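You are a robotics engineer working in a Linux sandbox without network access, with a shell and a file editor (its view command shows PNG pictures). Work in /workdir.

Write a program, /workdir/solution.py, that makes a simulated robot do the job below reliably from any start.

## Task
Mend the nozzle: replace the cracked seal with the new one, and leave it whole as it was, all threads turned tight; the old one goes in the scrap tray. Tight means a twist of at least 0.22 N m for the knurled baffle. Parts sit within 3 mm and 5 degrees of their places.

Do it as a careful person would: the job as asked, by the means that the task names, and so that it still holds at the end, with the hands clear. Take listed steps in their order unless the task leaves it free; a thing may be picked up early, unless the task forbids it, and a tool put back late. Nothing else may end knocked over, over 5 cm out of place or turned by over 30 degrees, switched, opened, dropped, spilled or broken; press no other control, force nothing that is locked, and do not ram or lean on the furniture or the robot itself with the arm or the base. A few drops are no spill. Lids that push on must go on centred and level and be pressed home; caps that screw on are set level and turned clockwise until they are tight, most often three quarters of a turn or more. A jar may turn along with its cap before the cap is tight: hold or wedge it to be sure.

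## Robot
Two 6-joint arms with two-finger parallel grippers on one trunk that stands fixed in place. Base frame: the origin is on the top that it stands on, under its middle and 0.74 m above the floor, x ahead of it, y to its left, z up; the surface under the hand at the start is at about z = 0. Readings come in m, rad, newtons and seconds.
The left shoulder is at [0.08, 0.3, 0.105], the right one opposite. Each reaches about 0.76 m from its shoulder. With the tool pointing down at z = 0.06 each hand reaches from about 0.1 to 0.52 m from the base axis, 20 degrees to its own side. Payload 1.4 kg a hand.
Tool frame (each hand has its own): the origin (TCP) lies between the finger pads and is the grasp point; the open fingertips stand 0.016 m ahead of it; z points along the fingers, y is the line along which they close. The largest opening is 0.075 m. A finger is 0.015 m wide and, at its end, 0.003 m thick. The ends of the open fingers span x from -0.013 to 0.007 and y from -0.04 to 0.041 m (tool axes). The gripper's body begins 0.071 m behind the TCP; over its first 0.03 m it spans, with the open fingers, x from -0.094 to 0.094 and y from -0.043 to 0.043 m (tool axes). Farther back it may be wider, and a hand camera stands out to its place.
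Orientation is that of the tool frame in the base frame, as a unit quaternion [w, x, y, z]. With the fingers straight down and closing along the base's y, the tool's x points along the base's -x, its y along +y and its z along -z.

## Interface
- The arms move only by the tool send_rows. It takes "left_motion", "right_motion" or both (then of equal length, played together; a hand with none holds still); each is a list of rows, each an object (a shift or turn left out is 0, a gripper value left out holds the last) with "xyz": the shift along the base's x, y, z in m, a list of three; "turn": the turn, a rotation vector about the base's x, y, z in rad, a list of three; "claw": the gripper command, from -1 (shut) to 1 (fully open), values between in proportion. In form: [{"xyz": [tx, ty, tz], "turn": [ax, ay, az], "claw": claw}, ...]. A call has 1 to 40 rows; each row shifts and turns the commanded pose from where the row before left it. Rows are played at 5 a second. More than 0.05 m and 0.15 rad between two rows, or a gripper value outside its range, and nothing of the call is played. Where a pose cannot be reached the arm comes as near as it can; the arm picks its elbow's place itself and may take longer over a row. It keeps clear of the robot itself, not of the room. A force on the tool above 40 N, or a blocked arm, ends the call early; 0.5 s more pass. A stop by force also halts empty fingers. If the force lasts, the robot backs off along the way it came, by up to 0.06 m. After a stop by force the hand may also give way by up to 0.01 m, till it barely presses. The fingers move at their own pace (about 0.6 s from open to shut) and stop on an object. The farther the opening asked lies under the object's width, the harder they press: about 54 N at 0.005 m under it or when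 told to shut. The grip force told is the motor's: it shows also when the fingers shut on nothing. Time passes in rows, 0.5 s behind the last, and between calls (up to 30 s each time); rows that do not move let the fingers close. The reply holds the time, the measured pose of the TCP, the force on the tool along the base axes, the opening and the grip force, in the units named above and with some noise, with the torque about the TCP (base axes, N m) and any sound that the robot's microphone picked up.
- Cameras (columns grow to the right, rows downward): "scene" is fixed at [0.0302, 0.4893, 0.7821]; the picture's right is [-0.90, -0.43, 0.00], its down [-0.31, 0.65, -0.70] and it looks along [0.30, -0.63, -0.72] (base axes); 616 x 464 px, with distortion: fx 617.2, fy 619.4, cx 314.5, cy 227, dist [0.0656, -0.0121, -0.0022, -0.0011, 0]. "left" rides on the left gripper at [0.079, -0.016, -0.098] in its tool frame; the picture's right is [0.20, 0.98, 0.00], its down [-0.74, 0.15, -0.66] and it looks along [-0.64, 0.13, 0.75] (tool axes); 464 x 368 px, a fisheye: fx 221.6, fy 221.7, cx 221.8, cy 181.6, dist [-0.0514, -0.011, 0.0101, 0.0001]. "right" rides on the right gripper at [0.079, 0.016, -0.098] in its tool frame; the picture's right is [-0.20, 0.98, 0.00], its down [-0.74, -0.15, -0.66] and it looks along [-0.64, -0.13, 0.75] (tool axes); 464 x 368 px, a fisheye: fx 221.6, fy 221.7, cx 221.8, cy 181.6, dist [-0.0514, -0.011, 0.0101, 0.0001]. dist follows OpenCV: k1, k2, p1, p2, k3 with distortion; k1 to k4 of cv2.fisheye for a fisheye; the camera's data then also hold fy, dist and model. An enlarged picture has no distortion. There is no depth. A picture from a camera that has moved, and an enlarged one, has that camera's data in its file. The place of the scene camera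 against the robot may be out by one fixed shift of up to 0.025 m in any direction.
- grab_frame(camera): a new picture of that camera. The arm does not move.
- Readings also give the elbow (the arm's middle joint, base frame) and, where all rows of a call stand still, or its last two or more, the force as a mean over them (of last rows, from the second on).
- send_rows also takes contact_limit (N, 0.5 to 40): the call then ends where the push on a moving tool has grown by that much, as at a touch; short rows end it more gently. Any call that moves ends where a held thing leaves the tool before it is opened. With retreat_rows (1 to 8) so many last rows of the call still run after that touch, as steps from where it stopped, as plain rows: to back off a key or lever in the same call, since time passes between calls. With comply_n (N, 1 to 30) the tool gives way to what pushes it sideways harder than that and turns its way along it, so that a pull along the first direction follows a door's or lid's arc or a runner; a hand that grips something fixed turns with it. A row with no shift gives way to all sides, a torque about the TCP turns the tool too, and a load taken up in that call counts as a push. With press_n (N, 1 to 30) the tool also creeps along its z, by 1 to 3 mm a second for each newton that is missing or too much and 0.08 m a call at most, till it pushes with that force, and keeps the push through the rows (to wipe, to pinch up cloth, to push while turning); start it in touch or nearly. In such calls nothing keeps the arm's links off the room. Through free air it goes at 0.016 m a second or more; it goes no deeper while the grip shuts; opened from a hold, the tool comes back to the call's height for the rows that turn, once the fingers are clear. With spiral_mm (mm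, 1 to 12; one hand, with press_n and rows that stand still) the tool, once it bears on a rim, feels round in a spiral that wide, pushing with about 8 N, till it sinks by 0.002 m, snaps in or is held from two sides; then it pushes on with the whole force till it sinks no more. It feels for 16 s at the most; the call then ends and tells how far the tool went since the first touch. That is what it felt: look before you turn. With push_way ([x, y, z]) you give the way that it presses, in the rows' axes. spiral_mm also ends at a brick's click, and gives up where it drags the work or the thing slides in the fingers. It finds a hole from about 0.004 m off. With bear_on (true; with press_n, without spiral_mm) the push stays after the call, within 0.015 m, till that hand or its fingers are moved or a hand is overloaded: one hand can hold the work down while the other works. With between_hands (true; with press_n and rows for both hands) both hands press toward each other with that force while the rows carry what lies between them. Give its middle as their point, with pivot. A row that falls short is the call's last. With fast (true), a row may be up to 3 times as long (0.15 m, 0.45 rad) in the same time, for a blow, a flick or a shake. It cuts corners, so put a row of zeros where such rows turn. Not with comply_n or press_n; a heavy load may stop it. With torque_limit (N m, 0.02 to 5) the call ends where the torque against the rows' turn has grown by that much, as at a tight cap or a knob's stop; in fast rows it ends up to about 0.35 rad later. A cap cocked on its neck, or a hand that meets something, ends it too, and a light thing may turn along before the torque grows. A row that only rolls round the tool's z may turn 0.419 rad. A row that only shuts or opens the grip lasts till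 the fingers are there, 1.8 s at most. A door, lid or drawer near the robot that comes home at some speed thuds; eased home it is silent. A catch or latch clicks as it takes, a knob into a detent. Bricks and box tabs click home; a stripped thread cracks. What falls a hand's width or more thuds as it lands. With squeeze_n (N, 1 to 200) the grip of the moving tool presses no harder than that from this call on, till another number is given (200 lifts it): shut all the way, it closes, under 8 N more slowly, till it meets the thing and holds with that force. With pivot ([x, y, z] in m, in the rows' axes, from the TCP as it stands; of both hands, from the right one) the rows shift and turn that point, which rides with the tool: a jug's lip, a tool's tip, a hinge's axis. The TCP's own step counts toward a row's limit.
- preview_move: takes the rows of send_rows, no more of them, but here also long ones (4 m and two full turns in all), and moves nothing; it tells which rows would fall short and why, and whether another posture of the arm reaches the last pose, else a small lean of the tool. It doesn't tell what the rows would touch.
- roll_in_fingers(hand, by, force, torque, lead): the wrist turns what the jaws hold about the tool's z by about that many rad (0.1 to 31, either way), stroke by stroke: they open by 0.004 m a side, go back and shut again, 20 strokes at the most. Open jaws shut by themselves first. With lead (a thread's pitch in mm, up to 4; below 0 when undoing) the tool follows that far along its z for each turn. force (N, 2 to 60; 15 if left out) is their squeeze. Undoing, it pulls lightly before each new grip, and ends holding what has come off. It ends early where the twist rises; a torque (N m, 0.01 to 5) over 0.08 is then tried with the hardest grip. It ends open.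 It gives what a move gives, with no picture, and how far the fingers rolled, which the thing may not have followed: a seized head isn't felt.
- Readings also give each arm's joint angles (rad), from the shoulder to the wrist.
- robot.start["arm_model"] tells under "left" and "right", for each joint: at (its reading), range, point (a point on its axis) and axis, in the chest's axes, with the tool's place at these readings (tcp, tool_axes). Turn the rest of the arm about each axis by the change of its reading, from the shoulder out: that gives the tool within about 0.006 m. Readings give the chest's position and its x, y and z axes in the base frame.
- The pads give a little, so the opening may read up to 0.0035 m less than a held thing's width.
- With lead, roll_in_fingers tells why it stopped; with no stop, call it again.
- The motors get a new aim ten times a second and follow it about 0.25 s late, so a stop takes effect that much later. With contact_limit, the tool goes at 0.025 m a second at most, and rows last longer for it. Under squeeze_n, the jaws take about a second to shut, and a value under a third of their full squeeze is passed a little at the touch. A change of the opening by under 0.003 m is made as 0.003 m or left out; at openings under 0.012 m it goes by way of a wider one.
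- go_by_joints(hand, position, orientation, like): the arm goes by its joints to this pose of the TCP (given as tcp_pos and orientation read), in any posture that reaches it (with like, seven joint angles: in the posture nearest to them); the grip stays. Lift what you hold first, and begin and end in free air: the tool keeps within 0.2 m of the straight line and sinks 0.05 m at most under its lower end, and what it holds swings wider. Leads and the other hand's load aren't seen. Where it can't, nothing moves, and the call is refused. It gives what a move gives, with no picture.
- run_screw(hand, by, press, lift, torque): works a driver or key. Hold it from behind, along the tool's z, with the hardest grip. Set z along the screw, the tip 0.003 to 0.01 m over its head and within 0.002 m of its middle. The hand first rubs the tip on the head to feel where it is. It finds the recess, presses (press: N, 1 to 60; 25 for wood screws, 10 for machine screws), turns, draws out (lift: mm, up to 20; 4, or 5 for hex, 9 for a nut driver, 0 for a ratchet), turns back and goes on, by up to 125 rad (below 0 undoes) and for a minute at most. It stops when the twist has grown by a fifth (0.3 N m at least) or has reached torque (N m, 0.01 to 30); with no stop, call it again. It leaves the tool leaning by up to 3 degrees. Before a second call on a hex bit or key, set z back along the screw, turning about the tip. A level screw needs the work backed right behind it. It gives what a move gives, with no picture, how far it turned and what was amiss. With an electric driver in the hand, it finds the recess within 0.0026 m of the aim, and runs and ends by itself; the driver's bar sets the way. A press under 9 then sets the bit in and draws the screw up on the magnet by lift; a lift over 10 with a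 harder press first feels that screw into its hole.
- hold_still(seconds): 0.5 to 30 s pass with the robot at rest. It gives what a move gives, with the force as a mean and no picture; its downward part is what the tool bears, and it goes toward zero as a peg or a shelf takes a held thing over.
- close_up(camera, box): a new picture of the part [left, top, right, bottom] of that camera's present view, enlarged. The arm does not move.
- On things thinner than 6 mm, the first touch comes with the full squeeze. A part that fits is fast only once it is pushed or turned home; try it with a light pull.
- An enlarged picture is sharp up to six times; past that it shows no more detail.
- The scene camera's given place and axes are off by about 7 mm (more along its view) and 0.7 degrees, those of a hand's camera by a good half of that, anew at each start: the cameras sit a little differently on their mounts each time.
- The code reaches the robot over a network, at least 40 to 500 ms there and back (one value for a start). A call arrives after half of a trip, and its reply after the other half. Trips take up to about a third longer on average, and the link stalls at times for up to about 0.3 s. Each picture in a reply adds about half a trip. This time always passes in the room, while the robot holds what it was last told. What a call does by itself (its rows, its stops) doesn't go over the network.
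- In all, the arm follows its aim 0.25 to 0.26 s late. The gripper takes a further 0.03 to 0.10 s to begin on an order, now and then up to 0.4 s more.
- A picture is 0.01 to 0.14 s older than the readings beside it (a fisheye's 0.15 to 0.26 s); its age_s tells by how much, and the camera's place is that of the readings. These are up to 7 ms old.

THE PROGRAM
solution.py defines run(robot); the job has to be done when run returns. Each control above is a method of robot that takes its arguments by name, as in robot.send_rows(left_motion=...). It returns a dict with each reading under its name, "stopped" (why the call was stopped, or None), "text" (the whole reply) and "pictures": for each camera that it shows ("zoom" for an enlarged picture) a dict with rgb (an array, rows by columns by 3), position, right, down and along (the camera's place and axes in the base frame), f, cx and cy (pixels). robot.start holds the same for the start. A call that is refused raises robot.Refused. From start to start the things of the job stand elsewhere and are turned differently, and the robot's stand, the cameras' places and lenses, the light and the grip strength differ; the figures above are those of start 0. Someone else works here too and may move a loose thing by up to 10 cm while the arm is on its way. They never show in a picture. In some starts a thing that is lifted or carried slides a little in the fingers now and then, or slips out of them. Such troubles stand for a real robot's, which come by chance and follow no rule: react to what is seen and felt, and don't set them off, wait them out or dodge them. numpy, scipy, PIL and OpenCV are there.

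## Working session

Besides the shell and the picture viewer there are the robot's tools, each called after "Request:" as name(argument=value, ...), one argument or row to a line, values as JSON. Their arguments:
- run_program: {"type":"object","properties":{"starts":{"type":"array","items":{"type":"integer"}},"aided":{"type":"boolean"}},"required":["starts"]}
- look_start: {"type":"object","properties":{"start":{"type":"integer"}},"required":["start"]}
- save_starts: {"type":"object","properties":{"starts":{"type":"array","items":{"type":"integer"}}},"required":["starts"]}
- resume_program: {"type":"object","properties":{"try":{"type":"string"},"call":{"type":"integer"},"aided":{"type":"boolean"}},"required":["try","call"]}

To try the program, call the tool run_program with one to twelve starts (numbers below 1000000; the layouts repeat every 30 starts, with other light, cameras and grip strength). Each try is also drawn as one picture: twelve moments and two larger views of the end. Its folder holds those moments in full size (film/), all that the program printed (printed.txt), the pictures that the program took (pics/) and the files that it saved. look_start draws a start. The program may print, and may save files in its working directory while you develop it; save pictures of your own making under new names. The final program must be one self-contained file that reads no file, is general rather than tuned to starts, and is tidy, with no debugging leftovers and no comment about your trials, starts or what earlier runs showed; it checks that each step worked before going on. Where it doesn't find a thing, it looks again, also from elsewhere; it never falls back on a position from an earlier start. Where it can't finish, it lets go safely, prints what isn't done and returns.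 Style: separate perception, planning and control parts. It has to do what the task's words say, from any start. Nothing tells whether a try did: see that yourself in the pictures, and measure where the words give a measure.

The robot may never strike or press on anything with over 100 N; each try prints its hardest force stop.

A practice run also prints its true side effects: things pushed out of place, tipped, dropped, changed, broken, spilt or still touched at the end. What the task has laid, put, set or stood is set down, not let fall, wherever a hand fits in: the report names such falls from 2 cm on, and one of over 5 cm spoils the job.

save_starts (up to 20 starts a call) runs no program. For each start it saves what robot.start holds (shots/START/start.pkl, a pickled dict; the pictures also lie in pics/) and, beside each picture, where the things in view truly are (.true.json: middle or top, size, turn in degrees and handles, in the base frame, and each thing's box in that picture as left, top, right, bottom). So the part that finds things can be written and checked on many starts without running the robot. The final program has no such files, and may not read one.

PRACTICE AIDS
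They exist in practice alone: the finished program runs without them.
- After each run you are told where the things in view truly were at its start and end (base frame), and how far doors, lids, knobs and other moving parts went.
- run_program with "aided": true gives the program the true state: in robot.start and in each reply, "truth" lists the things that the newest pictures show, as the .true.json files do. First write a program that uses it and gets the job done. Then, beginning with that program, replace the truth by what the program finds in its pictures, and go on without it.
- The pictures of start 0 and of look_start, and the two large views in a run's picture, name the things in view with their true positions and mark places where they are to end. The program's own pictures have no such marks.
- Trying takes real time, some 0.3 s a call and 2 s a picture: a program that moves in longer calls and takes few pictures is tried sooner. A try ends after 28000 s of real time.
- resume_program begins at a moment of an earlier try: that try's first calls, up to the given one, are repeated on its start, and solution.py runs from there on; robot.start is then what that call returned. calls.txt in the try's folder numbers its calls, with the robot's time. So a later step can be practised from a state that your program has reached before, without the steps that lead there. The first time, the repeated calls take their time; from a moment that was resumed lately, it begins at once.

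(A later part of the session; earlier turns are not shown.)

Request:
run_program(
  starts=[4020,4021,4022,4023,4025,4026,4027,4028,4029,4030,4031,4032],
)

```text
start 4020: the program ran to its end; ended at 967 s after 419 calls; force stops 0; side effects: none; picture: runs/048_start4020/film.png
truly, at the start (base frame, m): new seal middle [0.266, 0.113, 0.006], turned -42.0 degrees; flow ring middle [0.28, -0.065, 0.054], turned -90.0 degrees; pattern sleeve middle [0.28, -0.065, 0.078], turned -90.0 degrees; toothed ring middle [0.28, -0.065, 0.1], turned -90.0 degrees; knurled baffle middle [0.28, -0.065, 0.114], turned -90.0 degrees; cracked seal middle [0.28, -0.065, 0.042], turned -90.0 degrees; scrap tray top [0.285, -0.305, 0.004], turned -90.0 degrees; scrap tray middle [0.285, -0.305, 0.015], turned -90.0 degrees; leaflet middle [0.526, -0.042, 0.133], turned -109.0 degrees
truly, at the end (base frame, m): new seal middle [0.28, -0.064, 0.041], turned 4.0 degrees; flow ring middle [0.279, -0.065, 0.054], turned -90.0 degrees; pattern sleeve middle [0.279, -0.066, 0.078], turned -88.0 degrees; toothed ring middle [0.28, -0.065, 0.1], turned -24.0 degrees; knurled baffle middle [0.28, -0.065, 0.114], turned -164.0 degrees; cracked seal middle [0.283, -0.314, 0.01], turned -136.0 degrees; scrap tray top [0.284, -0.312, 0.004], turned -90.0 degrees; scrap tray middle [0.284, -0.312, 0.015], turned -90.0 degrees; leaflet middle [0.526, -0.042, 0.133], turned -109.0 degrees; gauge rest middle [0.325, 0.8, 0.01], turned -90.0 degrees
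Trying to take off the toothed ring: the toothed ring is not between the fingers.
Trying to take off the toothed ring: the arm was stopped on its way.
Trying to take off the flow ring: the arm was stopped on its way.
The nozzle is mended.

start 4021: the program ran to its end; ended at 758 s after 375 calls; force stops 0; side effects: none; picture: runs/048_start4021/film.png
truly, at the start (base frame, m): new seal middle [0.228, -0.201, 0.006], turned 118.0 degrees; flow ring middle [0.315, -0.131, 0.054], turned -45.0 degrees; pattern sleeve middle [0.315, -0.131, 0.078], turned -45.0 degrees; toothed ring middle [0.315, -0.131, 0.1], turned -45.0 degrees; knurled baffle middle [0.315, -0.131, 0.114], turned -45.0 degrees; cracked seal middle [0.315, -0.131, 0.042], turned -45.0 degrees; scrap tray top [0.488, -0.297, 0.004], turned -45.0 degrees; scrap tray middle [0.488, -0.297, 0.015], turned -45.0 degrees; leaflet middle [0.479, 0.11, 0.133], turned -60.0 degrees
truly, at the end (base frame, m): new seal middle [0.314, -0.131, 0.042], turned 153.0 degrees; flow ring middle [0.315, -0.131, 0.054], turned -45.0 degrees; pattern sleeve middle [0.315, -0.131, 0.078], turned -56.0 degrees; toothed ring middle [0.315, -0.131, 0.1], turned -71.0 degrees; knurled baffle middle [0.315, -0.131, 0.114], turned -99.0 degrees; cracked seal middle [0.49, -0.3, 0.01], turned -48.0 degrees; scrap tray top [0.489, -0.299, 0.004], turned -45.0 degrees; scrap tray middle [0.489, -0.299, 0.015], turned -45.0 degrees
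Trying to put on the knurled baffle: the knurled baffle catches on the stem.
The nozzle is mended.

start 4022: the program ran to its end; ended at 586 s after 305 calls; force stops 0; side effects: none; picture: runs/048_start4022/film.png
truly, at the start (base frame, m): new seal middle [0.267, 0.148, 0.006], turned -107.0 degrees; flow ring middle [0.28, -0.065, 0.054], turned -90.0 degrees; pattern sleeve middle [0.28, -0.065, 0.078], turned -90.0 degrees; toothed ring middle [0.28, -0.065, 0.1], turned -90.0 degrees; knurled baffle middle [0.28, -0.065, 0.114], turned -90.0 degrees; cracked seal middle [0.28, -0.065, 0.042], turned -90.0 degrees; scrap tray top [0.285, -0.305, 0.004], turned -90.0 degrees; scrap tray middle [0.285, -0.305, 0.015], turned -90.0 degrees; leaflet middle [0.501, 0.031, 0.133], turned -101.0 degrees
truly, at the end (base frame, m): new seal middle [0.267, 0.148, 0.006], turned -107.0 degrees; flow ring middle [0.28, -0.065, 0.054], turned -90.0 degrees; pattern sleeve middle [0.28, -0.065, 0.078], turned -90.0 degrees; toothed ring middle [0.28, -0.065, 0.1], turned -90.0 degrees; knurled baffle middle [0.421, 0.162, 0.018], turned -110.0 degrees; cracked seal middle [0.28, -0.065, 0.041], turned -90.0 degrees; scrap tray top [0.285, -0.305, 0.004], turned -90.0 degrees; scrap tray middle [0.285, -0.305, 0.015], turned -90.0 degrees; gauge rest middle [0.325, 0.8, 0.01], turned -90.0 degrees; leaflet middle [0.502, 0.03, 0.133], turned -101.0 degrees
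Trying to take off the knurled baffle: the knurled baffle is not between the fingers.
Trying to take off the knurled baffle: the knurled baffle was not found.
Trying to take off the knurled baffle: the knurled baffle was not found.
Trying to take off the knurled baffle: the knurled baffle was not found.
Trying to take off the knurled baffle: the knurled baffle was not found.
Trying to take off the knurled baffle: the knurled baffle was not found.
Trying to take off the knurled baffle: the knurled baffle was not found.
Trying to take off the knurled baffle: the knurled baffle was not found.
Stopped: no way was found to take off the knurled baffle. Not done: take off the knurled baffle; take off the toothed ring; take off the pattern sleeve; take off the flow ring; put the cracked seal in the scrap tray; put on the new seal; put on the flow ring; put on the pattern sleeve; put on the toothed ring; put on the knurled baffle; turn the baffle tight; see that the cracked seal is still in the tray.

start 4023: the program ran to its end; ended at 696 s after 366 calls; force stops 0; side effects: none; picture: runs/048_start4023/film.png
truly, at the start (base frame, m): new seal middle [0.161, 0.118, 0.006], turned 2.0 degrees; flow ring middle [0.315, -0.131, 0.054], turned -45.0 degrees; pattern sleeve middle [0.315, -0.131, 0.078], turned -45.0 degrees; toothed ring middle [0.315, -0.131, 0.1], turned -45.0 degrees; knurled baffle middle [0.315, -0.131, 0.114], turned -45.0 degrees; cracked seal middle [0.315, -0.131, 0.042], turned -45.0 degrees; scrap tray top [0.488, -0.297, 0.004], turned -45.0 degrees; scrap tray middle [0.488, -0.297, 0.015], turned -45.0 degrees; leaflet middle [0.476, -0.007, 0.133], turned -43.0 degrees
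truly, at the end (base frame, m): new seal middle [0.315, -0.131, 0.041], turned 36.0 degrees; flow ring middle [0.316, -0.131, 0.054], turned -45.0 degrees; pattern sleeve middle [0.315, -0.132, 0.078], turned -42.0 degrees; toothed ring middle [0.315, -0.132, 0.1], turned -42.0 degrees; knurled baffle middle [0.315, -0.131, 0.114], turned -133.0 degrees; cracked seal middle [0.487, -0.297, 0.01], turned -46.0 degrees; scrap tray top [0.488, -0.298, 0.004], turned -45.0 degrees; scrap tray middle [0.488, -0.298, 0.015], turned -45.0 degrees; leaflet middle [0.476, -0.007, 0.133], turned -43.0 degrees
The nozzle is mended.

start 4025: the program ran to its end; ended at 676 s after 333 calls; force stops 0; side effects: none; picture: runs/048_start4025/film.png
truly, at the start (base frame, m): new seal middle [0.262, 0.13, 0.006], turned 153.0 degrees; flow ring middle [0.23, -0.115, 0.054], turned -90.0 degrees; pattern sleeve middle [0.23, -0.115, 0.078], turned -90.0 degrees; toothed ring middle [0.23, -0.115, 0.1], turned -90.0 degrees; knurled baffle middle [0.23, -0.115, 0.114], turned -90.0 degrees; cracked seal middle [0.23, -0.115, 0.042], turned -90.0 degrees; scrap tray top [0.235, -0.355, 0.004], turned -90.0 degrees; scrap tray middle [0.235, -0.355, 0.015], turned -90.0 degrees; leaflet middle [0.542, -0.044, 0.133], turned -81.0 degrees
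truly, at the end (base frame, m): new seal middle [0.23, -0.116, 0.041], turned -160.0 degrees; flow ring middle [0.231, -0.116, 0.054], turned -88.0 degrees; pattern sleeve middle [0.23, -0.115, 0.078], turned -88.0 degrees; toothed ring middle [0.229, -0.116, 0.1], turned -88.0 degrees; knurled baffle middle [0.23, -0.115, 0.114], turned -155.0 degrees; cracked seal middle [0.23, -0.36, 0.01], turned -136.0 degrees; scrap tray top [0.234, -0.36, 0.004], turned -90.0 degrees; scrap tray middle [0.234, -0.36, 0.015], turned -90.0 degrees; gauge rest middle [0.275, 0.75, 0.01], turned -90.0 degrees; leaflet middle [0.542, -0.044, 0.133], turned -81.0 degrees
The nozzle is mended.

start 4026: the program ran to its end; ended at 598 s after 347 calls; force stops 0; side effects: none; picture: runs/048_start4026/film.png
truly, at the start (base frame, m): new seal middle [0.163, 0.038, 0.006], turned 131.0 degrees; flow ring middle [0.28, -0.065, 0.054], turned -90.0 degrees; pattern sleeve middle [0.28, -0.065, 0.078], turned -90.0 degrees; toothed ring middle [0.28, -0.065, 0.1], turned -90.0 degrees; knurled baffle middle [0.28, -0.065, 0.114], turned -90.0 degrees; cracked seal middle [0.28, -0.065, 0.042], turned -90.0 degrees; scrap tray top [0.285, -0.305, 0.004], turned -90.0 degrees; scrap tray middle [0.285, -0.305, 0.015], turned -90.0 degrees; leaflet middle [0.519, -0.031, 0.133], turned -86.0 degrees
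truly, at the end (base frame, m): new seal middle [0.281, -0.065, 0.041], turned 179.0 degrees; flow ring middle [0.28, -0.064, 0.054], turned -89.0 degrees; pattern sleeve middle [0.279, -0.066, 0.078], turned -89.0 degrees; toothed ring middle [0.28, -0.066, 0.1], turned -89.0 degrees; knurled baffle middle [0.28, -0.065, 0.114], turned -145.0 degrees; cracked seal middle [0.283, -0.307, 0.01], turned -137.0 degrees; scrap tray top [0.285, -0.305, 0.004], turned -90.0 degrees; scrap tray middle [0.285, -0.305, 0.015], turned -90.0 degrees; leaflet middle [0.519, -0.031, 0.133], turned -86.0 degrees; gauge rest middle [0.325, 0.8, 0.01], turned -90.0 degrees
The nozzle is mended.

start 4027: the program ran to its end; ended at 651 s after 355 calls; force stops 0; side effects: none; picture: runs/048_start4027/film.png
truly, at the start (base frame, m): new seal middle [0.33, 0.017, 0.006], turned -49.0 degrees; flow ring middle [0.28, -0.115, 0.054], turned -90.0 degrees; pattern sleeve middle [0.28, -0.115, 0.078], turned -90.0 degrees; toothed ring middle [0.28, -0.115, 0.1], turned -90.0 degrees; knurled baffle middle [0.28, -0.115, 0.114], turned -90.0 degrees; cracked seal middle [0.28, -0.115, 0.042], turned -90.0 degrees; scrap tray top [0.285, -0.355, 0.004], turned -90.0 degrees; leaflet middle [0.518, -0.204, 0.133], turned -83.0 degrees; scrap tray middle [0.285, -0.355, 0.015], turned -90.0 degrees
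truly, at the end (base frame, m): new seal middle [0.28, -0.116, 0.041], turned -5.0 degrees; flow ring middle [0.279, -0.115, 0.054], turned -92.0 degrees; pattern sleeve middle [0.28, -0.115, 0.078], turned -91.0 degrees; toothed ring middle [0.281, -0.115, 0.1], turned -91.0 degrees; knurled baffle middle [0.28, -0.115, 0.114], turned -146.0 degrees; cracked seal middle [0.283, -0.361, 0.01], turned -132.0 degrees; scrap tray top [0.284, -0.36, 0.004], turned -90.0 degrees; scrap tray middle [0.284, -0.36, 0.015], turned -90.0 degrees; leaflet middle [0.518, -0.204, 0.133], turned -83.0 degrees; gauge rest middle [0.325, 0.75, 0.01], turned -90.0 degrees
The nozzle is mended.

start 4028: the program ran to its end; ended at 673 s after 366 calls; force stops 0; side effects: none; picture: runs/048_start4028/film.png
truly, at the start (base frame, m): new seal middle [0.31, -0.124, 0.006], turned -119.0 degrees; flow ring middle [0.23, -0.065, 0.054], turned -90.0 degrees; pattern sleeve middle [0.23, -0.065, 0.078], turned -90.0 degrees; toothed ring middle [0.23, -0.065, 0.1], turned -90.0 degrees; knurled baffle middle [0.23, -0.065, 0.114], turned -90.0 degrees; cracked seal middle [0.23, -0.065, 0.042], turned -90.0 degrees; scrap tray top [0.235, -0.305, 0.004], turned -90.0 degrees; scrap tray middle [0.235, -0.305, 0.015], turned -90.0 degrees; leaflet middle [0.514, -0.054, 0.133], turned -108.0 degrees
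truly, at the end (base frame, m): new seal middle [0.231, -0.065, 0.041], turned -64.0 degrees; flow ring middle [0.23, -0.066, 0.054], turned -91.0 degrees; pattern sleeve middle [0.229, -0.065, 0.078], turned -90.0 degrees; toothed ring middle [0.23, -0.064, 0.1], turned -90.0 degrees; knurled baffle middle [0.23, -0.065, 0.114], turned -162.0 degrees; cracked seal middle [0.234, -0.307, 0.01], turned -143.0 degrees; scrap tray top [0.235, -0.305, 0.004], turned -90.0 degrees; scrap tray middle [0.235, -0.305, 0.015], turned -90.0 degrees; leaflet middle [0.514, -0.054, 0.133], turned -108.0 degrees
The nozzle is mended.

start 4029: the program ran to its end; ended at 714 s after 384 calls; force stops 0; side effects: none; picture: runs/048_start4029/film.png
truly, at the start (base frame, m): new seal middle [0.115, -0.064, 0.006], turned 129.0 degrees; flow ring middle [0.23, -0.115, 0.054], turned -90.0 degrees; pattern sleeve middle [0.23, -0.115, 0.078], turned -90.0 degrees; toothed ring middle [0.23, -0.115, 0.1], turned -90.0 degrees; knurled baffle middle [0.23, -0.115, 0.114], turned -90.0 degrees; cracked seal middle [0.23, -0.115, 0.042], turned -90.0 degrees; scrap tray top [0.235, -0.355, 0.004], turned -90.0 degrees; scrap tray middle [0.235, -0.355, 0.015], turned -90.0 degrees; leaflet middle [0.514, -0.057, 0.133], turned -106.0 degrees
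truly, at the end (base frame, m): new seal middle [0.23, -0.115, 0.041], turned 176.0 degrees; flow ring middle [0.231, -0.116, 0.054], turned -90.0 degrees; pattern sleeve middle [0.23, -0.116, 0.078], turned -120.0 degrees; toothed ring middle [0.23, -0.116, 0.1], turned -88.0 degrees; knurled baffle middle [0.23, -0.115, 0.114], turned -166.0 degrees; cracked seal middle [0.229, -0.365, 0.01], turned -135.0 degrees; scrap tray top [0.233, -0.363, 0.004], turned -90.0 degrees; scrap tray middle [0.233, -0.363, 0.015], turned -90.0 degrees; gauge rest middle [0.275, 0.75, 0.01], turned -90.0 degrees; leaflet middle [0.514, -0.057, 0.133], turned -106.0 degrees
Trying to put on the pattern sleeve: the pattern sleeve is no longer where it was.
The nozzle is mended.

start 4030: the program ran to its end; ended at 809 s after 398 calls; force stops 0; side effects: none; picture: runs/048_start4030/film.png
truly, at the start (base frame, m): new seal middle [0.325, 0.156, 0.006], turned -56.0 degrees; flow ring middle [0.28, -0.065, 0.054], turned -90.0 degrees; pattern sleeve middle [0.28, -0.065, 0.078], turned -90.0 degrees; toothed ring middle [0.28, -0.065, 0.1], turned -90.0 degrees; knurled baffle middle [0.28, -0.065, 0.114], turned -90.0 degrees; cracked seal middle [0.28, -0.065, 0.042], turned -90.0 degrees; scrap tray top [0.285, -0.305, 0.004], turned -90.0 degrees; scrap tray middle [0.285, -0.305, 0.015], turned -90.0 degrees; leaflet middle [0.534, -0.071, 0.133], turned -97.0 degrees
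truly, at the end (base frame, m): new seal middle [0.28, -0.065, 0.041], turned -9.0 degrees; flow ring middle [0.28, -0.065, 0.054], turned -89.0 degrees; pattern sleeve middle [0.279, -0.065, 0.078], turned -89.0 degrees; toothed ring middle [0.279, -0.065, 0.1], turned -29.0 degrees; knurled baffle middle [0.28, -0.065, 0.114], turned 132.0 degrees; cracked seal middle [0.285, -0.311, 0.01], turned -135.0 degrees; scrap tray top [0.284, -0.311, 0.004], turned -90.0 degrees; scrap tray middle [0.284, -0.311, 0.015], turned -90.0 degrees; leaflet middle [0.534, -0.071, 0.133], turned -97.0 degrees; gauge rest middle [0.325, 0.8, 0.01], turned -90.0 degrees
Trying to put on the toothed ring: the toothed ring is no longer where it was.
The nozzle is mended.

start 4031: the program ran to its end; ended at 731 s after 427 calls; force stops 0; side effects: none; picture: runs/048_start4031/film.png
truly, at the start (base frame, m): new seal middle [0.147, 0.111, 0.006], turned 16.0 degrees; flow ring middle [0.28, -0.065, 0.054], turned -90.0 degrees; pattern sleeve middle [0.28, -0.065, 0.078], turned -90.0 degrees; toothed ring middle [0.28, -0.065, 0.1], turned -90.0 degrees; knurled baffle middle [0.28, -0.065, 0.114], turned -90.0 degrees; cracked seal middle [0.28, -0.065, 0.042], turned -90.0 degrees; scrap tray top [0.285, -0.305, 0.004], turned -90.0 degrees; scrap tray middle [0.285, -0.305, 0.015], turned -90.0 degrees; leaflet middle [0.585, -0.045, 0.133], turned -90.0 degrees
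truly, at the end (base frame, m): new seal middle [0.28, -0.066, 0.041], turned 63.0 degrees; flow ring middle [0.28, -0.066, 0.054], turned -89.0 degrees; pattern sleeve middle [0.28, -0.064, 0.078], turned 33.0 degrees; toothed ring middle [0.28, -0.064, 0.1], turned -89.0 degrees; knurled baffle middle [0.28, -0.065, 0.114], turned -169.0 degrees; cracked seal middle [0.282, -0.312, 0.01], turned -135.0 degrees; scrap tray top [0.285, -0.311, 0.004], turned -90.0 degrees; scrap tray middle [0.285, -0.311, 0.015], turned -90.0 degrees; gauge rest middle [0.325, 0.8, 0.01], turned -90.0 degrees; leaflet middle [0.585, -0.045, 0.133], turned -90.0 degrees
Trying to put the cracked seal in the scrap tray: the cracked seal is not between the fingers.
Trying to put on the pattern sleeve: the pattern sleeve is not between the fingers.
The nozzle is mended.

start 4032: the program ran to its end; ended at 713 s after 373 calls; force stops 0; side effects: none; picture: runs/048_start4032/film.png
truly, at the start (base frame, m): new seal middle [0.202, 0.129, 0.006], turned -68.0 degrees; flow ring middle [0.28, -0.065, 0.054], turned -90.0 degrees; pattern sleeve middle [0.28, -0.065, 0.078], turned -90.0 degrees; toothed ring middle [0.28, -0.065, 0.1], turned -90.0 degrees; knurled baffle middle [0.28, -0.065, 0.114], turned -90.0 degrees; cracked seal middle [0.28, -0.065, 0.042], turned -90.0 degrees; scrap tray top [0.285, -0.305, 0.004], turned -90.0 degrees; scrap tray middle [0.285, -0.305, 0.015], turned -90.0 degrees; leaflet middle [0.588, -0.103, 0.133], turned -97.0 degrees
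truly, at the end (base frame, m): new seal middle [0.28, -0.065, 0.041], turned -21.0 degrees; flow ring middle [0.28, -0.066, 0.054], turned -88.0 degrees; pattern sleeve middle [0.28, -0.065, 0.078], turned -88.0 degrees; toothed ring middle [0.28, -0.066, 0.1], turned -89.0 degrees; knurled baffle middle [0.28, -0.065, 0.114], turned -140.0 degrees; cracked seal middle [0.284, -0.307, 0.01], turned -135.0 degrees; scrap tray top [0.285, -0.305, 0.004], turned -90.0 degrees; scrap tray middle [0.285, -0.305, 0.015], turned -90.0 degrees; leaflet middle [0.588, -0.103, 0.133], turned -97.0 degrees; gauge rest middle [0.325, 0.8, 0.01], turned -90.0 degrees
The nozzle is mended.
```

View /workdir/runs/048_start4022/film.png

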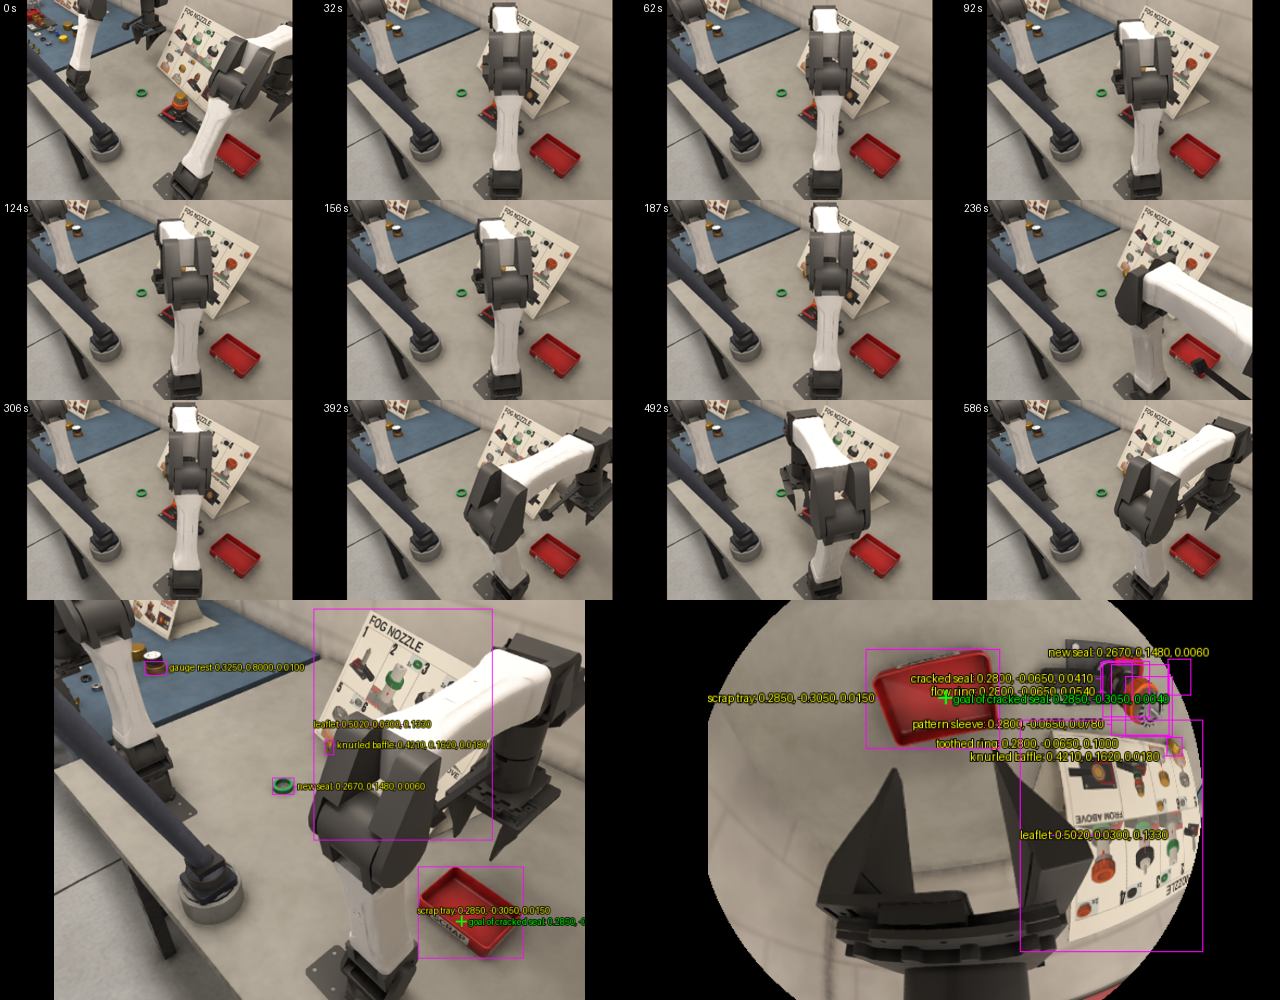

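```bash
cd /workdir && ls runs/048_start4022/pics | grep png | tr '\n' ' ' | head -c 3000; echo; cut -c1-170 runs/048_start4022/calls.txt | head -90
```

```text
000_left.png 000_right.png 000_scene.png 005_right.png 006_zoom.png 009_zoom.png 011_zoom.png 014_zoom.png 016_zoom.png 019_zoom.png 022_right.png 026_right.png 029_right.png 033_zoom.png 037_right.png 038_zoom.png 042_zoom.png 045_zoom.png 106_zoom.png 111_right.png 114_zoom.png 115_zoom.png 116_right.png 120_right.png 123_right.png 127_right.png 130_right.png 133_right.png 137_right.png 140_right.png 143_right.png 147_right.png 149_zoom.png 150_zoom.png 151_right.png 155_right.png 158_right.png 161_right.png 165_right.png 168_right.png 171_right.png 175_right.png 178_right.png 181_right.png 183_zoom.png 184_zoom.png 186_right.png 189_right.png 192_right.png 196_right.png 199_right.png 202_right.png 205_right.png 209_right.png 212_right.png 215_right.png 217_zoom.png 218_zoom.png 219_right.png 223_right.png 226_right.png 229_right.png 232_right.png 236_right.png 239_right.png 242_right.png 245_right.png 248_right.png 251_zoom.png 252_zoom.png 253_right.png 256_right.png 259_right.png 263_right.png 266_right.png 269_right.png 272_right.png 275_right.png 279_right.png 282_right.png 284_zoom.png 285_zoom.png 286_right.png 289_right.png 293_right.png 296_right.png 299_right.png 302_right.png 305_right.png 309_right.png 312_right.png 315_right.png 317_zoom.png 318_zoom.png 319_right.png 322_right.png 326_right.png 329_right.png 332_right.png 335_right.png 338_right.png 341_right.png 345_right.png 
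1 6.5 s send_rows
2 6.6 s preview_move
3 9.2 s send_rows
4 9.2 s grab_frame
5 9.3 s close_up
6 15.0 s send_rows
7 15.1 s close_up
8 18.6 s send_rows
9 18.6 s close_up
10 24.4 s send_rows
11 24.5 s close_up
12 28.6 s send_rows
13 28.6 s close_up
14 31.7 s send_rows
15 31.8 s close_up
16 32.7 s preview_move
17 35.9 s send_rows
18 36.0 s grab_frame
19 36.1 s preview_move
20 39.0 s send_rows
21 39.0 s grab_frame
22 39.2 s preview_move
23 43.8 s send_rows
24 43.9 s grab_frame
25 47.1 s preview_move
26 48.9 s send_rows
27 49.0 s close_up
28 50.3 s preview_move
29 56.2 s send_rows
30 56.2 s grab_frame
31 56.4 s close_up
32 57.4 s preview_move
33 58.4 s send_rows
34 61.0 s send_rows
35 61.1 s close_up
36 62.3 s send_rows
37 62.4 s close_up
38 64.1 s send_rows
39 66.5 s send_rows
40 67.5 s send_rows
41 68.5 s send_rows
42 70.4 s send_rows
43 77.3 s send_rows
44 78.7 s send_rows
45 82.3 s send_rows
46 83.2 s send_rows
47 85.2 s send_rows
48 92.0 s send_rows
49 93.4 s send_rows
50 97.0 s send_rows
51 98.0 s send_rows
52 99.0 s send_rows
53 99.9 s send_rows
54 101.9 s send_rows
55 108.7 s send_rows
56 110.1 s send_rows
57 113.7 s send_rows
58 114.7 s send_rows
59 116.9 s send_rows
60 123.7 s send_rows
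61 125.5 s send_rows
62 129.2 s send_rows
63 130.2 s send_rows
64 131.2 s send_rows
65 133.1 s send_rows
66 140.0 s send_rows
67 141.4 s send_rows
68 145.0 s send_rows
69 145.9 s send_rows
70 147.9 s send_rows
71 154.7 s send_rows
72 156.2 s send_rows
73 157.1 s send_rows
74 158.5 s send_rows
75 162.2 s send_rows
76 163.2 s send_rows
77 164.2 s send_rows
78 165.1 s send_rows
79 166.1 s send_rows
80 168.1 s send_rows
81 174.9 s send_rows
82 176.3 s send_rows
83 177.5 s send_rows
84 177.5 s close_up
85 178.1 s preview_move
86 180.7 s send_rows
87 181.8 s send_rows
88 182.8 s send_rows
89 182.9 s grab_frame
90 186.9 s send_rows
```

```bash
cd /workdir && cat src/i_eyes.py
```

```text
# ======================================================================================
# Control, part 2: looking about
# ======================================================================================

SURE = 0.45
EDGE_ON = 0.15  # a ring that faces the camera less than this looks like any two straight edges
LOOKING_HEIGHT = 0.15
RESTING_TILTS = (0, 180, 20, 160, 42, 138, 90, 64)  # degrees: flat, propped up, on a rim, on the sleeve's cone
LOOKOUTS = [(0.21, 0.3, 8), (0.21, 1.1, 8), (0.21, -0.5, 8), (0.18, 0.7, 0), (0.18, -0.1, 0), (0.18, 1.35, 0),
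            (0.18, -0.9, 0), (0.26, 0.7, 25), (0.26, -0.1, 25), (0.26, 1.3, 25), (0.26, -0.9, 25), (0.21, -1.6, 8)]
NOZZLE_VIEWS = [(-0.04, 0.165, 0), (-0.02, 0.16, -1), (-0.02, 0.16, 1), (-0.10, 0.10, 0), (0, 0.15, 0)]


class Eyes:
    """Takes the camera where it is needed and keeps the bench up to date with what it shows."""

    def __init__(self, arm, bench, planner):
        self.arm, self.bench, self.planner = arm, bench, planner
        self.calibration, self.reach = arm.calibration, arm.reach
        self.in_vain = []

    def lookouts(self):
        """Wide pictures, from one lookout after another."""
        for radius, bearing, lean in LOOKOUTS:
            goal = self.reach.leaned(hand_at(polar(self.reach.base, radius, bearing, 0.19), bearing, lean * DEG))
            if self.planner.has_room(goal):
                self.arm.travel(goal)
                yield self.arm.look()

    def survey(self):
        """Calibrate the arm on its own fingers and on the nozzle, and find the other things."""
        self.find_nozzle()
        self.learn_from_nozzle()
        lookouts = self.lookouts()
        views = list(itertools.islice(lookouts, 3))
        leaflet, strength = find_board(views, LEAFLET_WIDTH, LEAFLET_LEAN, self.bench.nozzle[:3, 3])
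        if strength > 0.2:
            self.bench.leaflet = leaflet
        for thing in (TRAY, NEW_SEAL):
            self.find(thing, views)

    def learn_from_fingers(self):
        arm, predict = self.arm, self.calibration.fingers_seen
        view = arm.look(apply(arm.tool, np.vstack([beside(FINGER[:5], arm.opening, side) for side in (-1, 1)])), True)
        expected, spread = self.calibration.expect(predict)
        fit = fit_around(view, fingers_shape(arm.opening), view.pose @ expected, spread, 0.007, enough=0.85)
        if fit.score > SURE:
            self.calibration.learn(predict, fit)
        return fit.score > SURE

    def find_nozzle(self):
        fingers_known = False
        for view in self.lookouts():
            fingers_known = fingers_known or self.learn_from_fingers()
            view.pose = self.arm.camera
            starts = [upright(p, yaw) for p in likely_places(view, NOZZLE, 1.0, 2) for yaw in TURNS]
            spread = spread_of(0.03, 0.015, 3 * DEG, 0.2)
            fit = best_of((Fit(view, NOZZLE.shape, start, spread, 0.012) for start in starts), 0.7)
            if fingers_known and fit and fit.score > 0.55:
                self.calibration.first_nozzle = upright(fit.place[:3, 3] * [1, 1, 0], heading(fit.place[:3, 0]))
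                self.calibration.learn(self.calibration.nozzle_seen(self.arm.read, self.arm.q), fit)
                self.bench.nozzle = self.calibration.nozzle()
                return
        raise Trouble("the nozzle was not found")

    def learn_from_nozzle(self):
        good = 0
        for back, height, roll in NOZZLE_VIEWS:
            bearing = self.reach.bearing(self.bench.nozzle)
            goal = hand_at(polar(self.bench.nozzle[:3, 3], back, bearing, height), bearing + roll)
            self.arm.travel(self.reach.leaned(goal))
            fit = self.fit_nozzle(self.nozzle_picture(), WORN_STACK, 0.008)
            if fit.score > SURE:
                self.calibration.learn(self.calibration.nozzle_seen(self.arm.read, self.arm.q), fit)
                self.bench.nozzle, good = self.calibration.nozzle(), good + 1
        if good < 3:
            raise Trouble("the nozzle could not be measured")

    def nozzle_picture(self):
        points = [corners(self.bench.nozzle, 0.07, 0.05, 0, 0), corners(self.bench.nozzle, 0.02, 0.02, 0.1, 0.125)]
        if self.arm.load:
            points.append(self.outline_of(self.arm.load, self.arm.tool @ self.arm.held))
        return self.arm.look(np.vstack(points))

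    def outline_of(self, thing, place, margin=0.0):
        return corners(place, thing.radius + margin, thing.radius + margin, -margin / 2, thing.height + margin / 2)

    def load_cover(self):
        return [(self.arm.load.shape, self.arm.tool @ self.arm.held)] if self.arm.load else []

    def nozzle_cover(self):
        return [(nozzle_shape(self.bench.stack), self.bench.nozzle)]

    def fit_nozzle(self, view, stack, step=0.003):
        expected, spread = self.calibration.expect(self.calibration.nozzle_seen(self.arm.read, self.arm.q))
        shapes = [nozzle_shape(stack)] + [nozzle_shape(stack, unscrewed=True)] * (BAFFLE in stack)
        place, cover = view.pose @ expected, self.load_cover()
        return best_of((fit_around(view, shape, place, spread, step, 2, 0.65, cover) for shape in shapes), 0.65)

    def see_load(self, view=None):
        """Measure where the held part sits between the fingers: it may have slid or swung there."""
        arm, part = self.arm, self.arm.load
        view = view or arm.look(self.outline_of(part, arm.tool @ arm.held, 0.005))
        middle = shift(*part.middle(arm.held))
        slides = sorted(itertools.product((0, -0.004, 0.004, -0.008, 0.008), repeat=2), key=np.linalg.norm)
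        starts = (arm.tool @ middle @ pose(rot(Y * swing * DEG), (x, 0, z)) @ inv(middle) @ arm.held
                  for swing in (0, -12, 12, -24, 24) for x, z in slides)
        fit = best_of((Fit(view, part.shape, start, spread_of(0.003, 0.003, 3 * DEG)) for start in starts), 0.7)
        if fit.score > SURE:
            arm.held = inv(arm.tool) @ fit.place

    def see_nozzle(self):
        """The nozzle's place as it looks from here; a held part is measured in the same picture."""
        view = self.nozzle_picture()
        if self.arm.load:
            self.see_load(view)
        fit = self.fit_nozzle(view, self.bench.stack)
        if fit.score < 0.4:
            raise Trouble("the nozzle cannot be made out")
        return fit.place

    def on_stem(self, part):
        """Go to look at the stem: the nozzle's place, and this part's as the uppermost on it or None."""
        below = [other for other in self.bench.stack if other is not part]
        self.arm.travel(self.reach.leaned(self.planner.on_axis(self.bench.nozzle, LOOKING_HEIGHT) @ FINGERS_DOWN))
        view = self.nozzle_picture()
        nozzle = self.fit_nozzle(view, below + [part]).place
        seat, cover = nozzle @ shift(z=part.seat), [(Shape([Lathe(STEM)]), nozzle)] * (part is not BAFFLE)
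        starts = (seat @ shift(z=z) for z in np.arange(0, STUD_TOP + 0.002 - part.seat, 0.004))
        spread = spread_of(0.001, 0.004, DEG)
        fit = best_of((Fit(view, part.shape, start, spread, cover=cover) for start in starts), 0.7)
        if part is FLOW_RING and fit.score < 0.7:  # black on black: it is there if it hides the seal
            seal, spread = below[-1], spread_of(0.001, 0.002, DEG)
            bare = Fit(view, seal.shape, nozzle @ shift(z=seal.seat), spread, cover=cover).score >= 0.35
            return nozzle, None if bare else seat
        expected = part in self.bench.stack and fit.score > 0.6
        there = expected or fit.score > SURE and colour_agrees(view, part, fit.place)
        return nozzle, fit.place if there else None

    def keep(self, thing, fit):
        """Keep a loose thing's place if the fit is good and not a fit to something else. Tells whether it was."""
        self.bench.places.pop(thing, None)
        if fit.score > SURE and (thing is TRAY or self.bench.gap(thing.middle(fit.place)) > -2 * MM):
            self.bench.places[thing] = fit.place
        return thing in self.bench.places

    def see(self, thing, guess, span=0.012):
        """Measure a loose thing near this place from where the hand is. Tells whether it is there."""
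        view, cover = self.arm.look(self.outline_of(thing, guess, span + 0.005)), self.load_cover()
        if thing is TRAY:
            guesses = (guess @ upright((0, 0, 0), turn) for turn in np.arange(0, 180, 15) * DEG)
            spread = spread_of(span, 0.0015, 0.6 * DEG, 0.15)
            fits = (fit_around(view, thing.shape, turned, spread, 0.007, cover=cover) for turned in guesses)
            return self.keep(thing, best_of(fits, 0.7))
        return self.keep(thing, fit_part(view, thing, guess, span, cover))

    def see_any_way_up(self, part, spot):
        """Tells whether a part rests near this spot; how it lies is measured too."""
        patches = likely_places(self.arm.look(), part, np.linalg.norm(TABLE - spot, axis=-1) < 0.03, 1)
        if not patches or apart(patches[0], self.arm.camera[:3, 3]) > 0.3:
            return False
        view = self.arm.look(self.outline_of(part, upright(patches[0]), 0.025))
        guesses = (part.resting(attitude, patches[0]) for attitude in attitudes(*RESTING_TILTS))
        fit = fit_any_way_up(view, part, guesses, 0.022, self.nozzle_cover())
        if fit.score > SURE and abs(facing(fit)) < EDGE_ON:
            aside = 0.09 * np.sign(facing(fit)) * unit(fit.place[:3, 2] * [1, 1, 0])
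            self.arm.travel(self.planner.lookout(shift(*aside) @ fit.place))
            view = self.arm.look(self.outline_of(part, fit.place, 0.015))
            fit = fit_part(view, part, fit.place, 0.008, self.nozzle_cover())
        plain = fit.evidence > (10 if lies_flat(fit.place) else 25) and abs(facing(fit)) > EDGE_ON
        return plain and colour_agrees(view, part, fit.place) and self.keep(part, fit)

    def find(self, thing, views=()):
        """Look for a loose thing, in these pictures first, and measure its place from nearby. If the search
        has to be repeated, the spots that were visited in vain come last."""
        bench = self.bench
        bench.places.pop(thing, None)
        weight = bench.chances(thing) * (np.linalg.norm(TABLE - self.reach.base, axis=-1) < 0.68)
        for spot in self.in_vain:
            weight = weight * np.where(np.linalg.norm(TABLE - spot, axis=-1) < 0.025, 0.4, 1)
        for view in itertools.chain(views, self.lookouts()):
            if bench.leaflet is not None:
                view.block(apply(bench.board(), [(0, y * LEAFLET_WIDTH / 2, z * LEAFLET_LENGTH)
                                                 for y, z in ((-1, 0), (1, 0), (1, 1), (-1, 1))]))
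            for spot in likely_places(view, thing, weight):
                guess = upright(spot, heading(spot - self.reach.base))
                self.arm.travel(self.planner.lookout(guess))
                if self.see(thing, guess, 0.02) if thing is TRAY else self.see_any_way_up(thing, spot):
                    self.in_vain.clear()
                    return
                self.in_vain.append(spot)
                weight = weight * (np.linalg.norm(TABLE - spot, axis=-1) > 0.012)
        raise Trouble(f"the {thing.name} was not found")

    def visit(self, thing):
        """Go to see a loose thing where it was last, and look for it if it has gone."""
        if thing in self.bench.places:
            self.arm.travel(self.planner.lookout(self.bench.places[thing]))
            if self.see(thing, self.bench.places[thing]):
                return
        self.find(thing, [self.arm.look()])

    def see_cocked(self, part):
        """Tells whether a part hangs askew on the top of the stem."""
        top = apply(self.bench.nozzle, Z * STEM_TOP)
        view = self.arm.look(self.outline_of(part, upright(top), 0.025))
        guesses = (pose(attitude[:3, :3], top + Z * height) @ shift(z=-part.height / 2)
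                   for attitude in attitudes(15, 35, 145, 165) for height in (0, part.height))
        fit = fit_any_way_up(view, part, guesses, 0.014, self.nozzle_cover())
        near = np.linalg.norm(part.middle(fit.place) - top - Z * 0.01) < 0.025
        if near and fit.score > 0.6 and fit.evidence > 35 and colour_agrees(view, part, fit.place):
            self.bench.places[part] = fit.place
        return part in self.bench.places

    def locate(self, part):
        """Look for a part whose place is not known: on the stem, and else on the table."""
        bench = self.bench
        if part not in bench.stack and part not in bench.places:
            views = [self.arm.look()]
            if self.on_stem(part)[1] is not None:
                bench.stack.append(part)
            elif not self.see_cocked(part):
                self.find(part, views + [self.arm.look()])
```

```bash
cd /workdir && cat src/j_job.py
```

```text
# ======================================================================================
# Control, part 3: the job
# ======================================================================================

TRIES = 8
SEATED = 3 * MM
STROKE, MOST_STROKES = 1.9, 12
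BINDING, TIGHT = 0.2, 0.5  # N m as the wrist reads them, its own friction of some 0.1 N m included


class Job:
    """Takes the nozzle apart, scraps the cracked seal and builds the nozzle up with the new one."""

    def __init__(self, robot):
        self.arm, self.idle_arm = Arm(robot, "right"), Arm(robot, "left")
        self.reach = self.arm.reach
        self.bench = Bench([self.arm.chain.base, self.idle_arm.chain.base])
        self.planner = Planner(self.reach, self.bench, self.arm.may_go)
        self.eyes = Eyes(self.arm, self.bench, self.planner)
        self.steps = [("make room for the working arm", self.make_room, None),
                      ("find the things", self.eyes.survey, None),
                      ("bring the new seal within easy reach", self.bring_near, NEW_SEAL),
                      *((f"take off the {part.name}", self.put_aside, part) for part in WORN_STACK[:0:-1]),
                      ("put the cracked seal in the scrap tray", self.scrap, OLD_SEAL),
                      *((f"put on the {part.name}", self.put_on, part) for part in MENDED_STACK),
                      ("turn the baffle tight", self.tighten, BAFFLE),
                      ("see that the cracked seal is still in the tray", self.scrap, OLD_SEAL)]

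    def run(self):
        """Work through the steps; one that does not work is begun again from what is seen then."""
        while self.steps:
            name, step, part = self.steps[0]
            for attempt in range(TRIES):
                try:
                    if attempt:
                        self.get_clear(part)
                    step(part) if part else step()
                    break
                except Trouble as trouble:
                    print(f"Trying to {name}: {trouble}.")
            else:
                raise Trouble(f"no way was found to {name}")
            self.steps.pop(0)

    def get_clear(self, part):
        """Raise the hand from the work. A loose part that it does not hold has to be looked for anew."""
        arm = self.arm
        self.bench.places.pop(part, None)
        if arm.load and arm.load in self.bench.stack or part and not arm.load:
            arm.open(part.opening)
        arm.rise(max(LOOKING_HEIGHT - arm.tool[2, 3], 0.002))

    def withdraw(self):
        """Set down what is still held, and draw the hand back from the work."""
        arm = self.arm
        self.get_clear(arm.load)
        if arm.load:
            self.set_down(arm.load, self.planner.parking)
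        arm.travel(self.reach.leaned(hand_at(polar(self.reach.base, 0.2, 0, 0.19), 0)))

    # ---- the steps

    def make_room(self):
        """Draw the idle hand in close to its shoulder, and swing it round to the side."""
        arm = self.idle_arm
        places = [(0.17, bearing) for bearing in np.linspace(0, 1.6, 9)] + [(0.22, 1.6)]
        path = [hand_at(polar(arm.chain.base, radius, bearing, 0.14), bearing) for radius, bearing in places]
        try:
            arm.follow(path, stride=0.02)
        except Trouble as trouble:
            print(f"The idle arm stays where it has got to: {trouble}.")

    def bring_near(self, part):
        if not self.arm.load:
            self.eyes.locate(part)
        if self.arm.load or tilt_of(self.planner.grasp(part, self.bench.places[part]) @ FINGERS_DOWN) > 4 * DEG:
            self.put_aside(part)

    def put_aside(self, part):
        self.take(part)
        self.set_down(part, self.planner.parking)

    def scrap(self, part):
        arm, bench = self.arm, self.bench
        if not arm.load:
            self.eyes.visit(TRAY)
            if part in bench.places:
                self.eyes.see(part, bench.places[part])
            self.eyes.locate(part)
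        if not bench.in_tray(part):
            self.take(part)
            self.eyes.visit(TRAY)
            self.set_down(part, self.planner.scrapping)
            if not (self.eyes.see(TRAY, bench.places[TRAY]) and bench.in_tray(part)):
                raise Trouble(f"the {part.name} is not in the tray")

    def put_on(self, part):
        if not self.arm.load:
            self.eyes.locate(part)
        if part not in self.bench.stack or not self.is_seated(part, part.thread):
            self.take(part)
            if tilt_of(FINGERS_DOWN @ self.arm.held) > 7 * DEG:
                self.put_aside(part)
                self.take(part)
            if tilt_of(FINGERS_DOWN @ self.arm.held) > 16 * DEG:
                raise Trouble(f"the {part.name} sits askew in the fingers")
            self.slide_on(part)
            if not self.is_seated(part, part.thread):
                raise Trouble(f"the {part.name} is not on its seat")

    def tighten(self, part):
        """Screw the baffle down stroke by stroke till it binds, and then turn it tight."""
        arm = self.arm
        self.put_on(part)
        nozzle, foot = self.reach_for(part)
        for _ in range(MOST_STROKES):
            self.grip_for_stroke(part, nozzle, foot, STROKE)
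            free = arm.follow(self.stroke(part, nozzle, foot, STROKE, -STROKE), torque_limit=BINDING)
            turned = STROKE - wrap(yaw_of_hand(arm.tool) - self.reach.bearing(nozzle))
            foot = max(foot - PITCH * turned / (2 * np.pi), part.seat)
            arm.open(part.opening)
            if (not free or foot == part.seat) and self.nip_up(part, nozzle, foot):
                break
        else:
            raise Trouble(f"the {part.name} does not go tight")
        if not self.is_seated(part):
            self.put_aside(part)
            raise Trouble(f"the {part.name} went tight above its seat")

    def nip_up(self, part, nozzle, foot):
        """Turn the baffle on in small steps. Tells whether the twist twice in a row was enough."""
        arm, twists = self.arm, [0.0]
        self.grip_for_stroke(part, nozzle, foot, 0.4, squeeze=45)
        while len(twists) < 20 and min(twists[-2:]) < TIGHT and (len(twists) < 8 or max(twists) > 1.5 * BINDING):
            arm.follow([arm.tool @ pose(rot(Z * 0.04))])
            twists.append(arm.torque[2])
        arm.open(part.opening)
        return min(twists[-2:]) >= TIGHT

    # ---- work at the nozzle

    def look_at_stem(self, part):
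        """The nozzle's place and how high the part's foot stands on it, or None if it is not there."""
        nozzle, place = self.eyes.on_stem(part)
        if place is None:
            self.bench.stack.remove(part)
            raise Trouble(f"the {part.name} is not on the stem")
        return nozzle, (inv(nozzle) @ place)[2, 3]

    def is_seated(self, part, unscrewed=0.0):
        _, foot = self.look_at_stem(part)
        return foot < part.seat + unscrewed + SEATED

    def reach_for(self, part):
        """Bring the open fingers down round the uppermost part on the stem."""
        arm = self.arm
        arm.open(part.opening)
        nozzle, foot = self.look_at_stem(part)
        foot = max(foot, part.seat)
        arm.approach(self.reach.leaned(grasp_on(part, self.planner.on_axis(nozzle, foot + part.height + 0.004))))
        nozzle = self.eyes.see_nozzle()
        if arm.lower(grasp_on(part, self.planner.on_axis(nozzle, foot))) > 4 * MM:
            raise Trouble(f"the fingers do not get round the {part.name}")
        return nozzle, foot

    def take_off(self, part):
        arm = self.arm
        nozzle, foot = self.reach_for(part)
        if part.thread:
            self.unscrew(part, nozzle, foot)
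        else:
            arm.settle(grasp_on(part, self.planner.on_axis(nozzle, foot)))
            arm.grip(part, self.planner.on_axis(nozzle, foot))
        self.bench.stack.remove(part)
        arm.rise(STUD_TOP + 0.008 - (arm.tool @ arm.held)[2, 3])

    def stroke(self, part, nozzle, foot, first, last):
        """The hand's poses as it turns the baffle from one roll to another and follows the thread."""
        return [grasp_on(part, self.planner.on_axis(nozzle, foot + PITCH * (roll - first) / (2 * np.pi)), roll)
                for roll in np.linspace(first, last, 3)[1:]]

    def grip_for_stroke(self, part, nozzle, foot, roll, squeeze=None):
        arm, place = self.arm, self.planner.on_axis(nozzle, foot)
        arm.follow([grasp_on(part, place), grasp_on(part, place, roll)], swing=0.3, fast=True)
        arm.settle(grasp_on(part, place, roll))
        arm.grip(part, place @ upright((0, 0, 0), roll), squeeze)

    def unscrew(self, part, nozzle, foot):
        """Turn the baffle back stroke by stroke, till it follows a light pull."""
        arm = self.arm
        for _ in range(MOST_STROKES):
            self.grip_for_stroke(part, nozzle, foot, -STROKE)
            path = self.stroke(part, nozzle, foot, -STROKE, STROKE)
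            arm.follow(path)
            foot = min(foot + PITCH * STROKE / np.pi, part.seat + part.thread)
            if foot > part.seat + 0.8 * part.thread:
                before = arm.tool[2, 3]
                arm.follow([shift(z=0.006) @ arm.tool], stride=0.002, contact_limit=10)
                if arm.tool[2, 3] - before > 3 * MM:
                    return
                arm.follow(path[-1:])
            arm.open(part.opening)
        raise Trouble(f"the {part.name} does not come off")

    def over_stem(self, nozzle, foot):
        """The tool's pose that has the held part on the stem's axis, turned as it was if that can be."""
        place = self.planner.on_axis(nozzle, foot)
        roll = yaw_of_hand(inv(self.arm.held))
        return self.reach.leaned(place @ upright((0, 0, 0), -roll if abs(roll) > 65 * DEG else 0) @ inv(self.arm.held))

    def slide_on(self, part):
        """Thread the held part on to the stem, lower it to its seat and let go."""
        arm = self.arm
        mouth = STUD_TOP if part.thread else STEM_TOP
        arm.travel(self.over_stem(self.bench.nozzle, STUD_TOP + 0.008))
        nozzle = self.eyes.see_nozzle()
        arm.settle(self.over_stem(nozzle, mouth + 0.005))
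        nozzle = self.eyes.see_nozzle()
        arm.settle(self.over_stem(nozzle, mouth + 0.003))
        bottom = part.seat + part.thread
        for foot, force in ((max(mouth - 0.01, bottom), 12), (bottom, 12 if part.thread else 18)):
            short = arm.lower(self.over_stem(nozzle, foot - 1.5 * MM), force)
            if short > 1.5 * MM + SEATED:
                raise Trouble(f"the {part.name} catches on the stem")
        arm.open(part.opening)
        self.bench.stack.append(part)
        arm.rise(LOOKING_HEIGHT - arm.tool[2, 3])

    # ---- work on the table

    def take(self, part):
        """Get a part into the fingers, from wherever it is, and measure how it sits there."""
        if not self.arm.load:
            self.eyes.locate(part)
            self.take_off(part) if part in self.bench.stack else self.pick_up(part)
        self.eyes.see_load()

    def pick_up(self, part):
        arm, places = self.arm, self.bench.places
        arm.open(part.opening)
        grip = inv(places[part]) @ self.planner.grasp(part, places[part])
        for move, height in ((arm.travel, 0.07), (arm.approach, part.height + 0.008)):
            move(self.reach.leaned(shift(z=height) @ places[part] @ grip))
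            if not self.eyes.see(part, places[part]):
                raise Trouble(f"the {part.name} is no longer where it was")
        grasp = places[part] @ grip
        arm.settle(self.reach.leaned(shift(z=part.height + 0.003) @ grasp), within=1.5 * MM)
        if arm.lower(grasp) > 5 * MM:
            raise Trouble(f"the fingers do not get round the {part.name}")
        arm.settle(grasp, within=1 * MM)
        arm.grip(part, places.pop(part))
        arm.rise(0.04)

    def rest(self, part, goal):
        """Lower the held part till it rests where this pose of the tool puts it. Returns its pose."""
        arm = self.arm
        arm.travel(self.reach.leaned(shift(z=0.05) @ goal))
        arm.approach(self.reach.leaned(shift(z=0.03) @ goal))
        if arm.lower(shift(z=-4 * MM) @ goal) > 0.02:
            self.bench.barred.append(part.middle(goal @ arm.held))
            raise Trouble(f"something is in the way of the {part.name}")
        return arm.tool @ arm.held

    def regrip(self, part, goal):
        """Stand the held part on its rim and take it anew from nearer its top. The fingers stay round it
        meanwhile, so that it cannot roll away."""
        arm, planned = self.arm, goal @ self.arm.held
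        try:
            grasp = self.planner.grasp(part, planned, [yaw_of_hand(inv(arm.held))])
        except Trouble:
            self.bench.barred.append(part.middle(planned))
            raise
        place = self.rest(part, goal)
        grasp = shift(*(part.middle(place) - part.middle(planned))) @ grasp
        arm.open(2 * part.radius + 0.012)
        arm.follow([shift(z=4 * MM) @ grasp], swing=0.1)
        arm.settle(grasp, within=2 * MM)
        arm.grip(part, place)
        arm.rise(0.04)
        self.eyes.see_load()

    def set_down(self, part, plan):
        """Set the held part down as this method of the planner chooses, let go and see where it stands."""
        arm = self.arm
        for _ in range(TRIES):
            goal = plan(part, arm.held)
            if abs((goal @ arm.held)[2, 2]) > 0.5:
                break
            self.regrip(part, goal)
        else:
            raise Trouble(f"the {part.name} cannot be turned upright")
        place = self.rest(part, goal)
        arm.open(part.opening)
        arm.rise(0.05)
        guess = part.resting(levelled(place), np.r_[part.middle(place)[:2], part.lowest(place) + 1.5 * MM])
        if not self.eyes.see(part, guess, 0.012 + 0.012 * np.sin(tilt_of(place))):
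            raise Trouble(f"the {part.name} is not where it was set down")


def run(robot):
    job = Job(robot)
    try:
        job.run()
        print("The nozzle is mended.")
    except Trouble as trouble:
        print(f"Stopped: {trouble}. Not done: {'; '.join(name for name, _, _ in job.steps)}.")
    try:
        job.withdraw()
    except Trouble as trouble:
        print(f"The hand could not be drawn back: {trouble}.")
```

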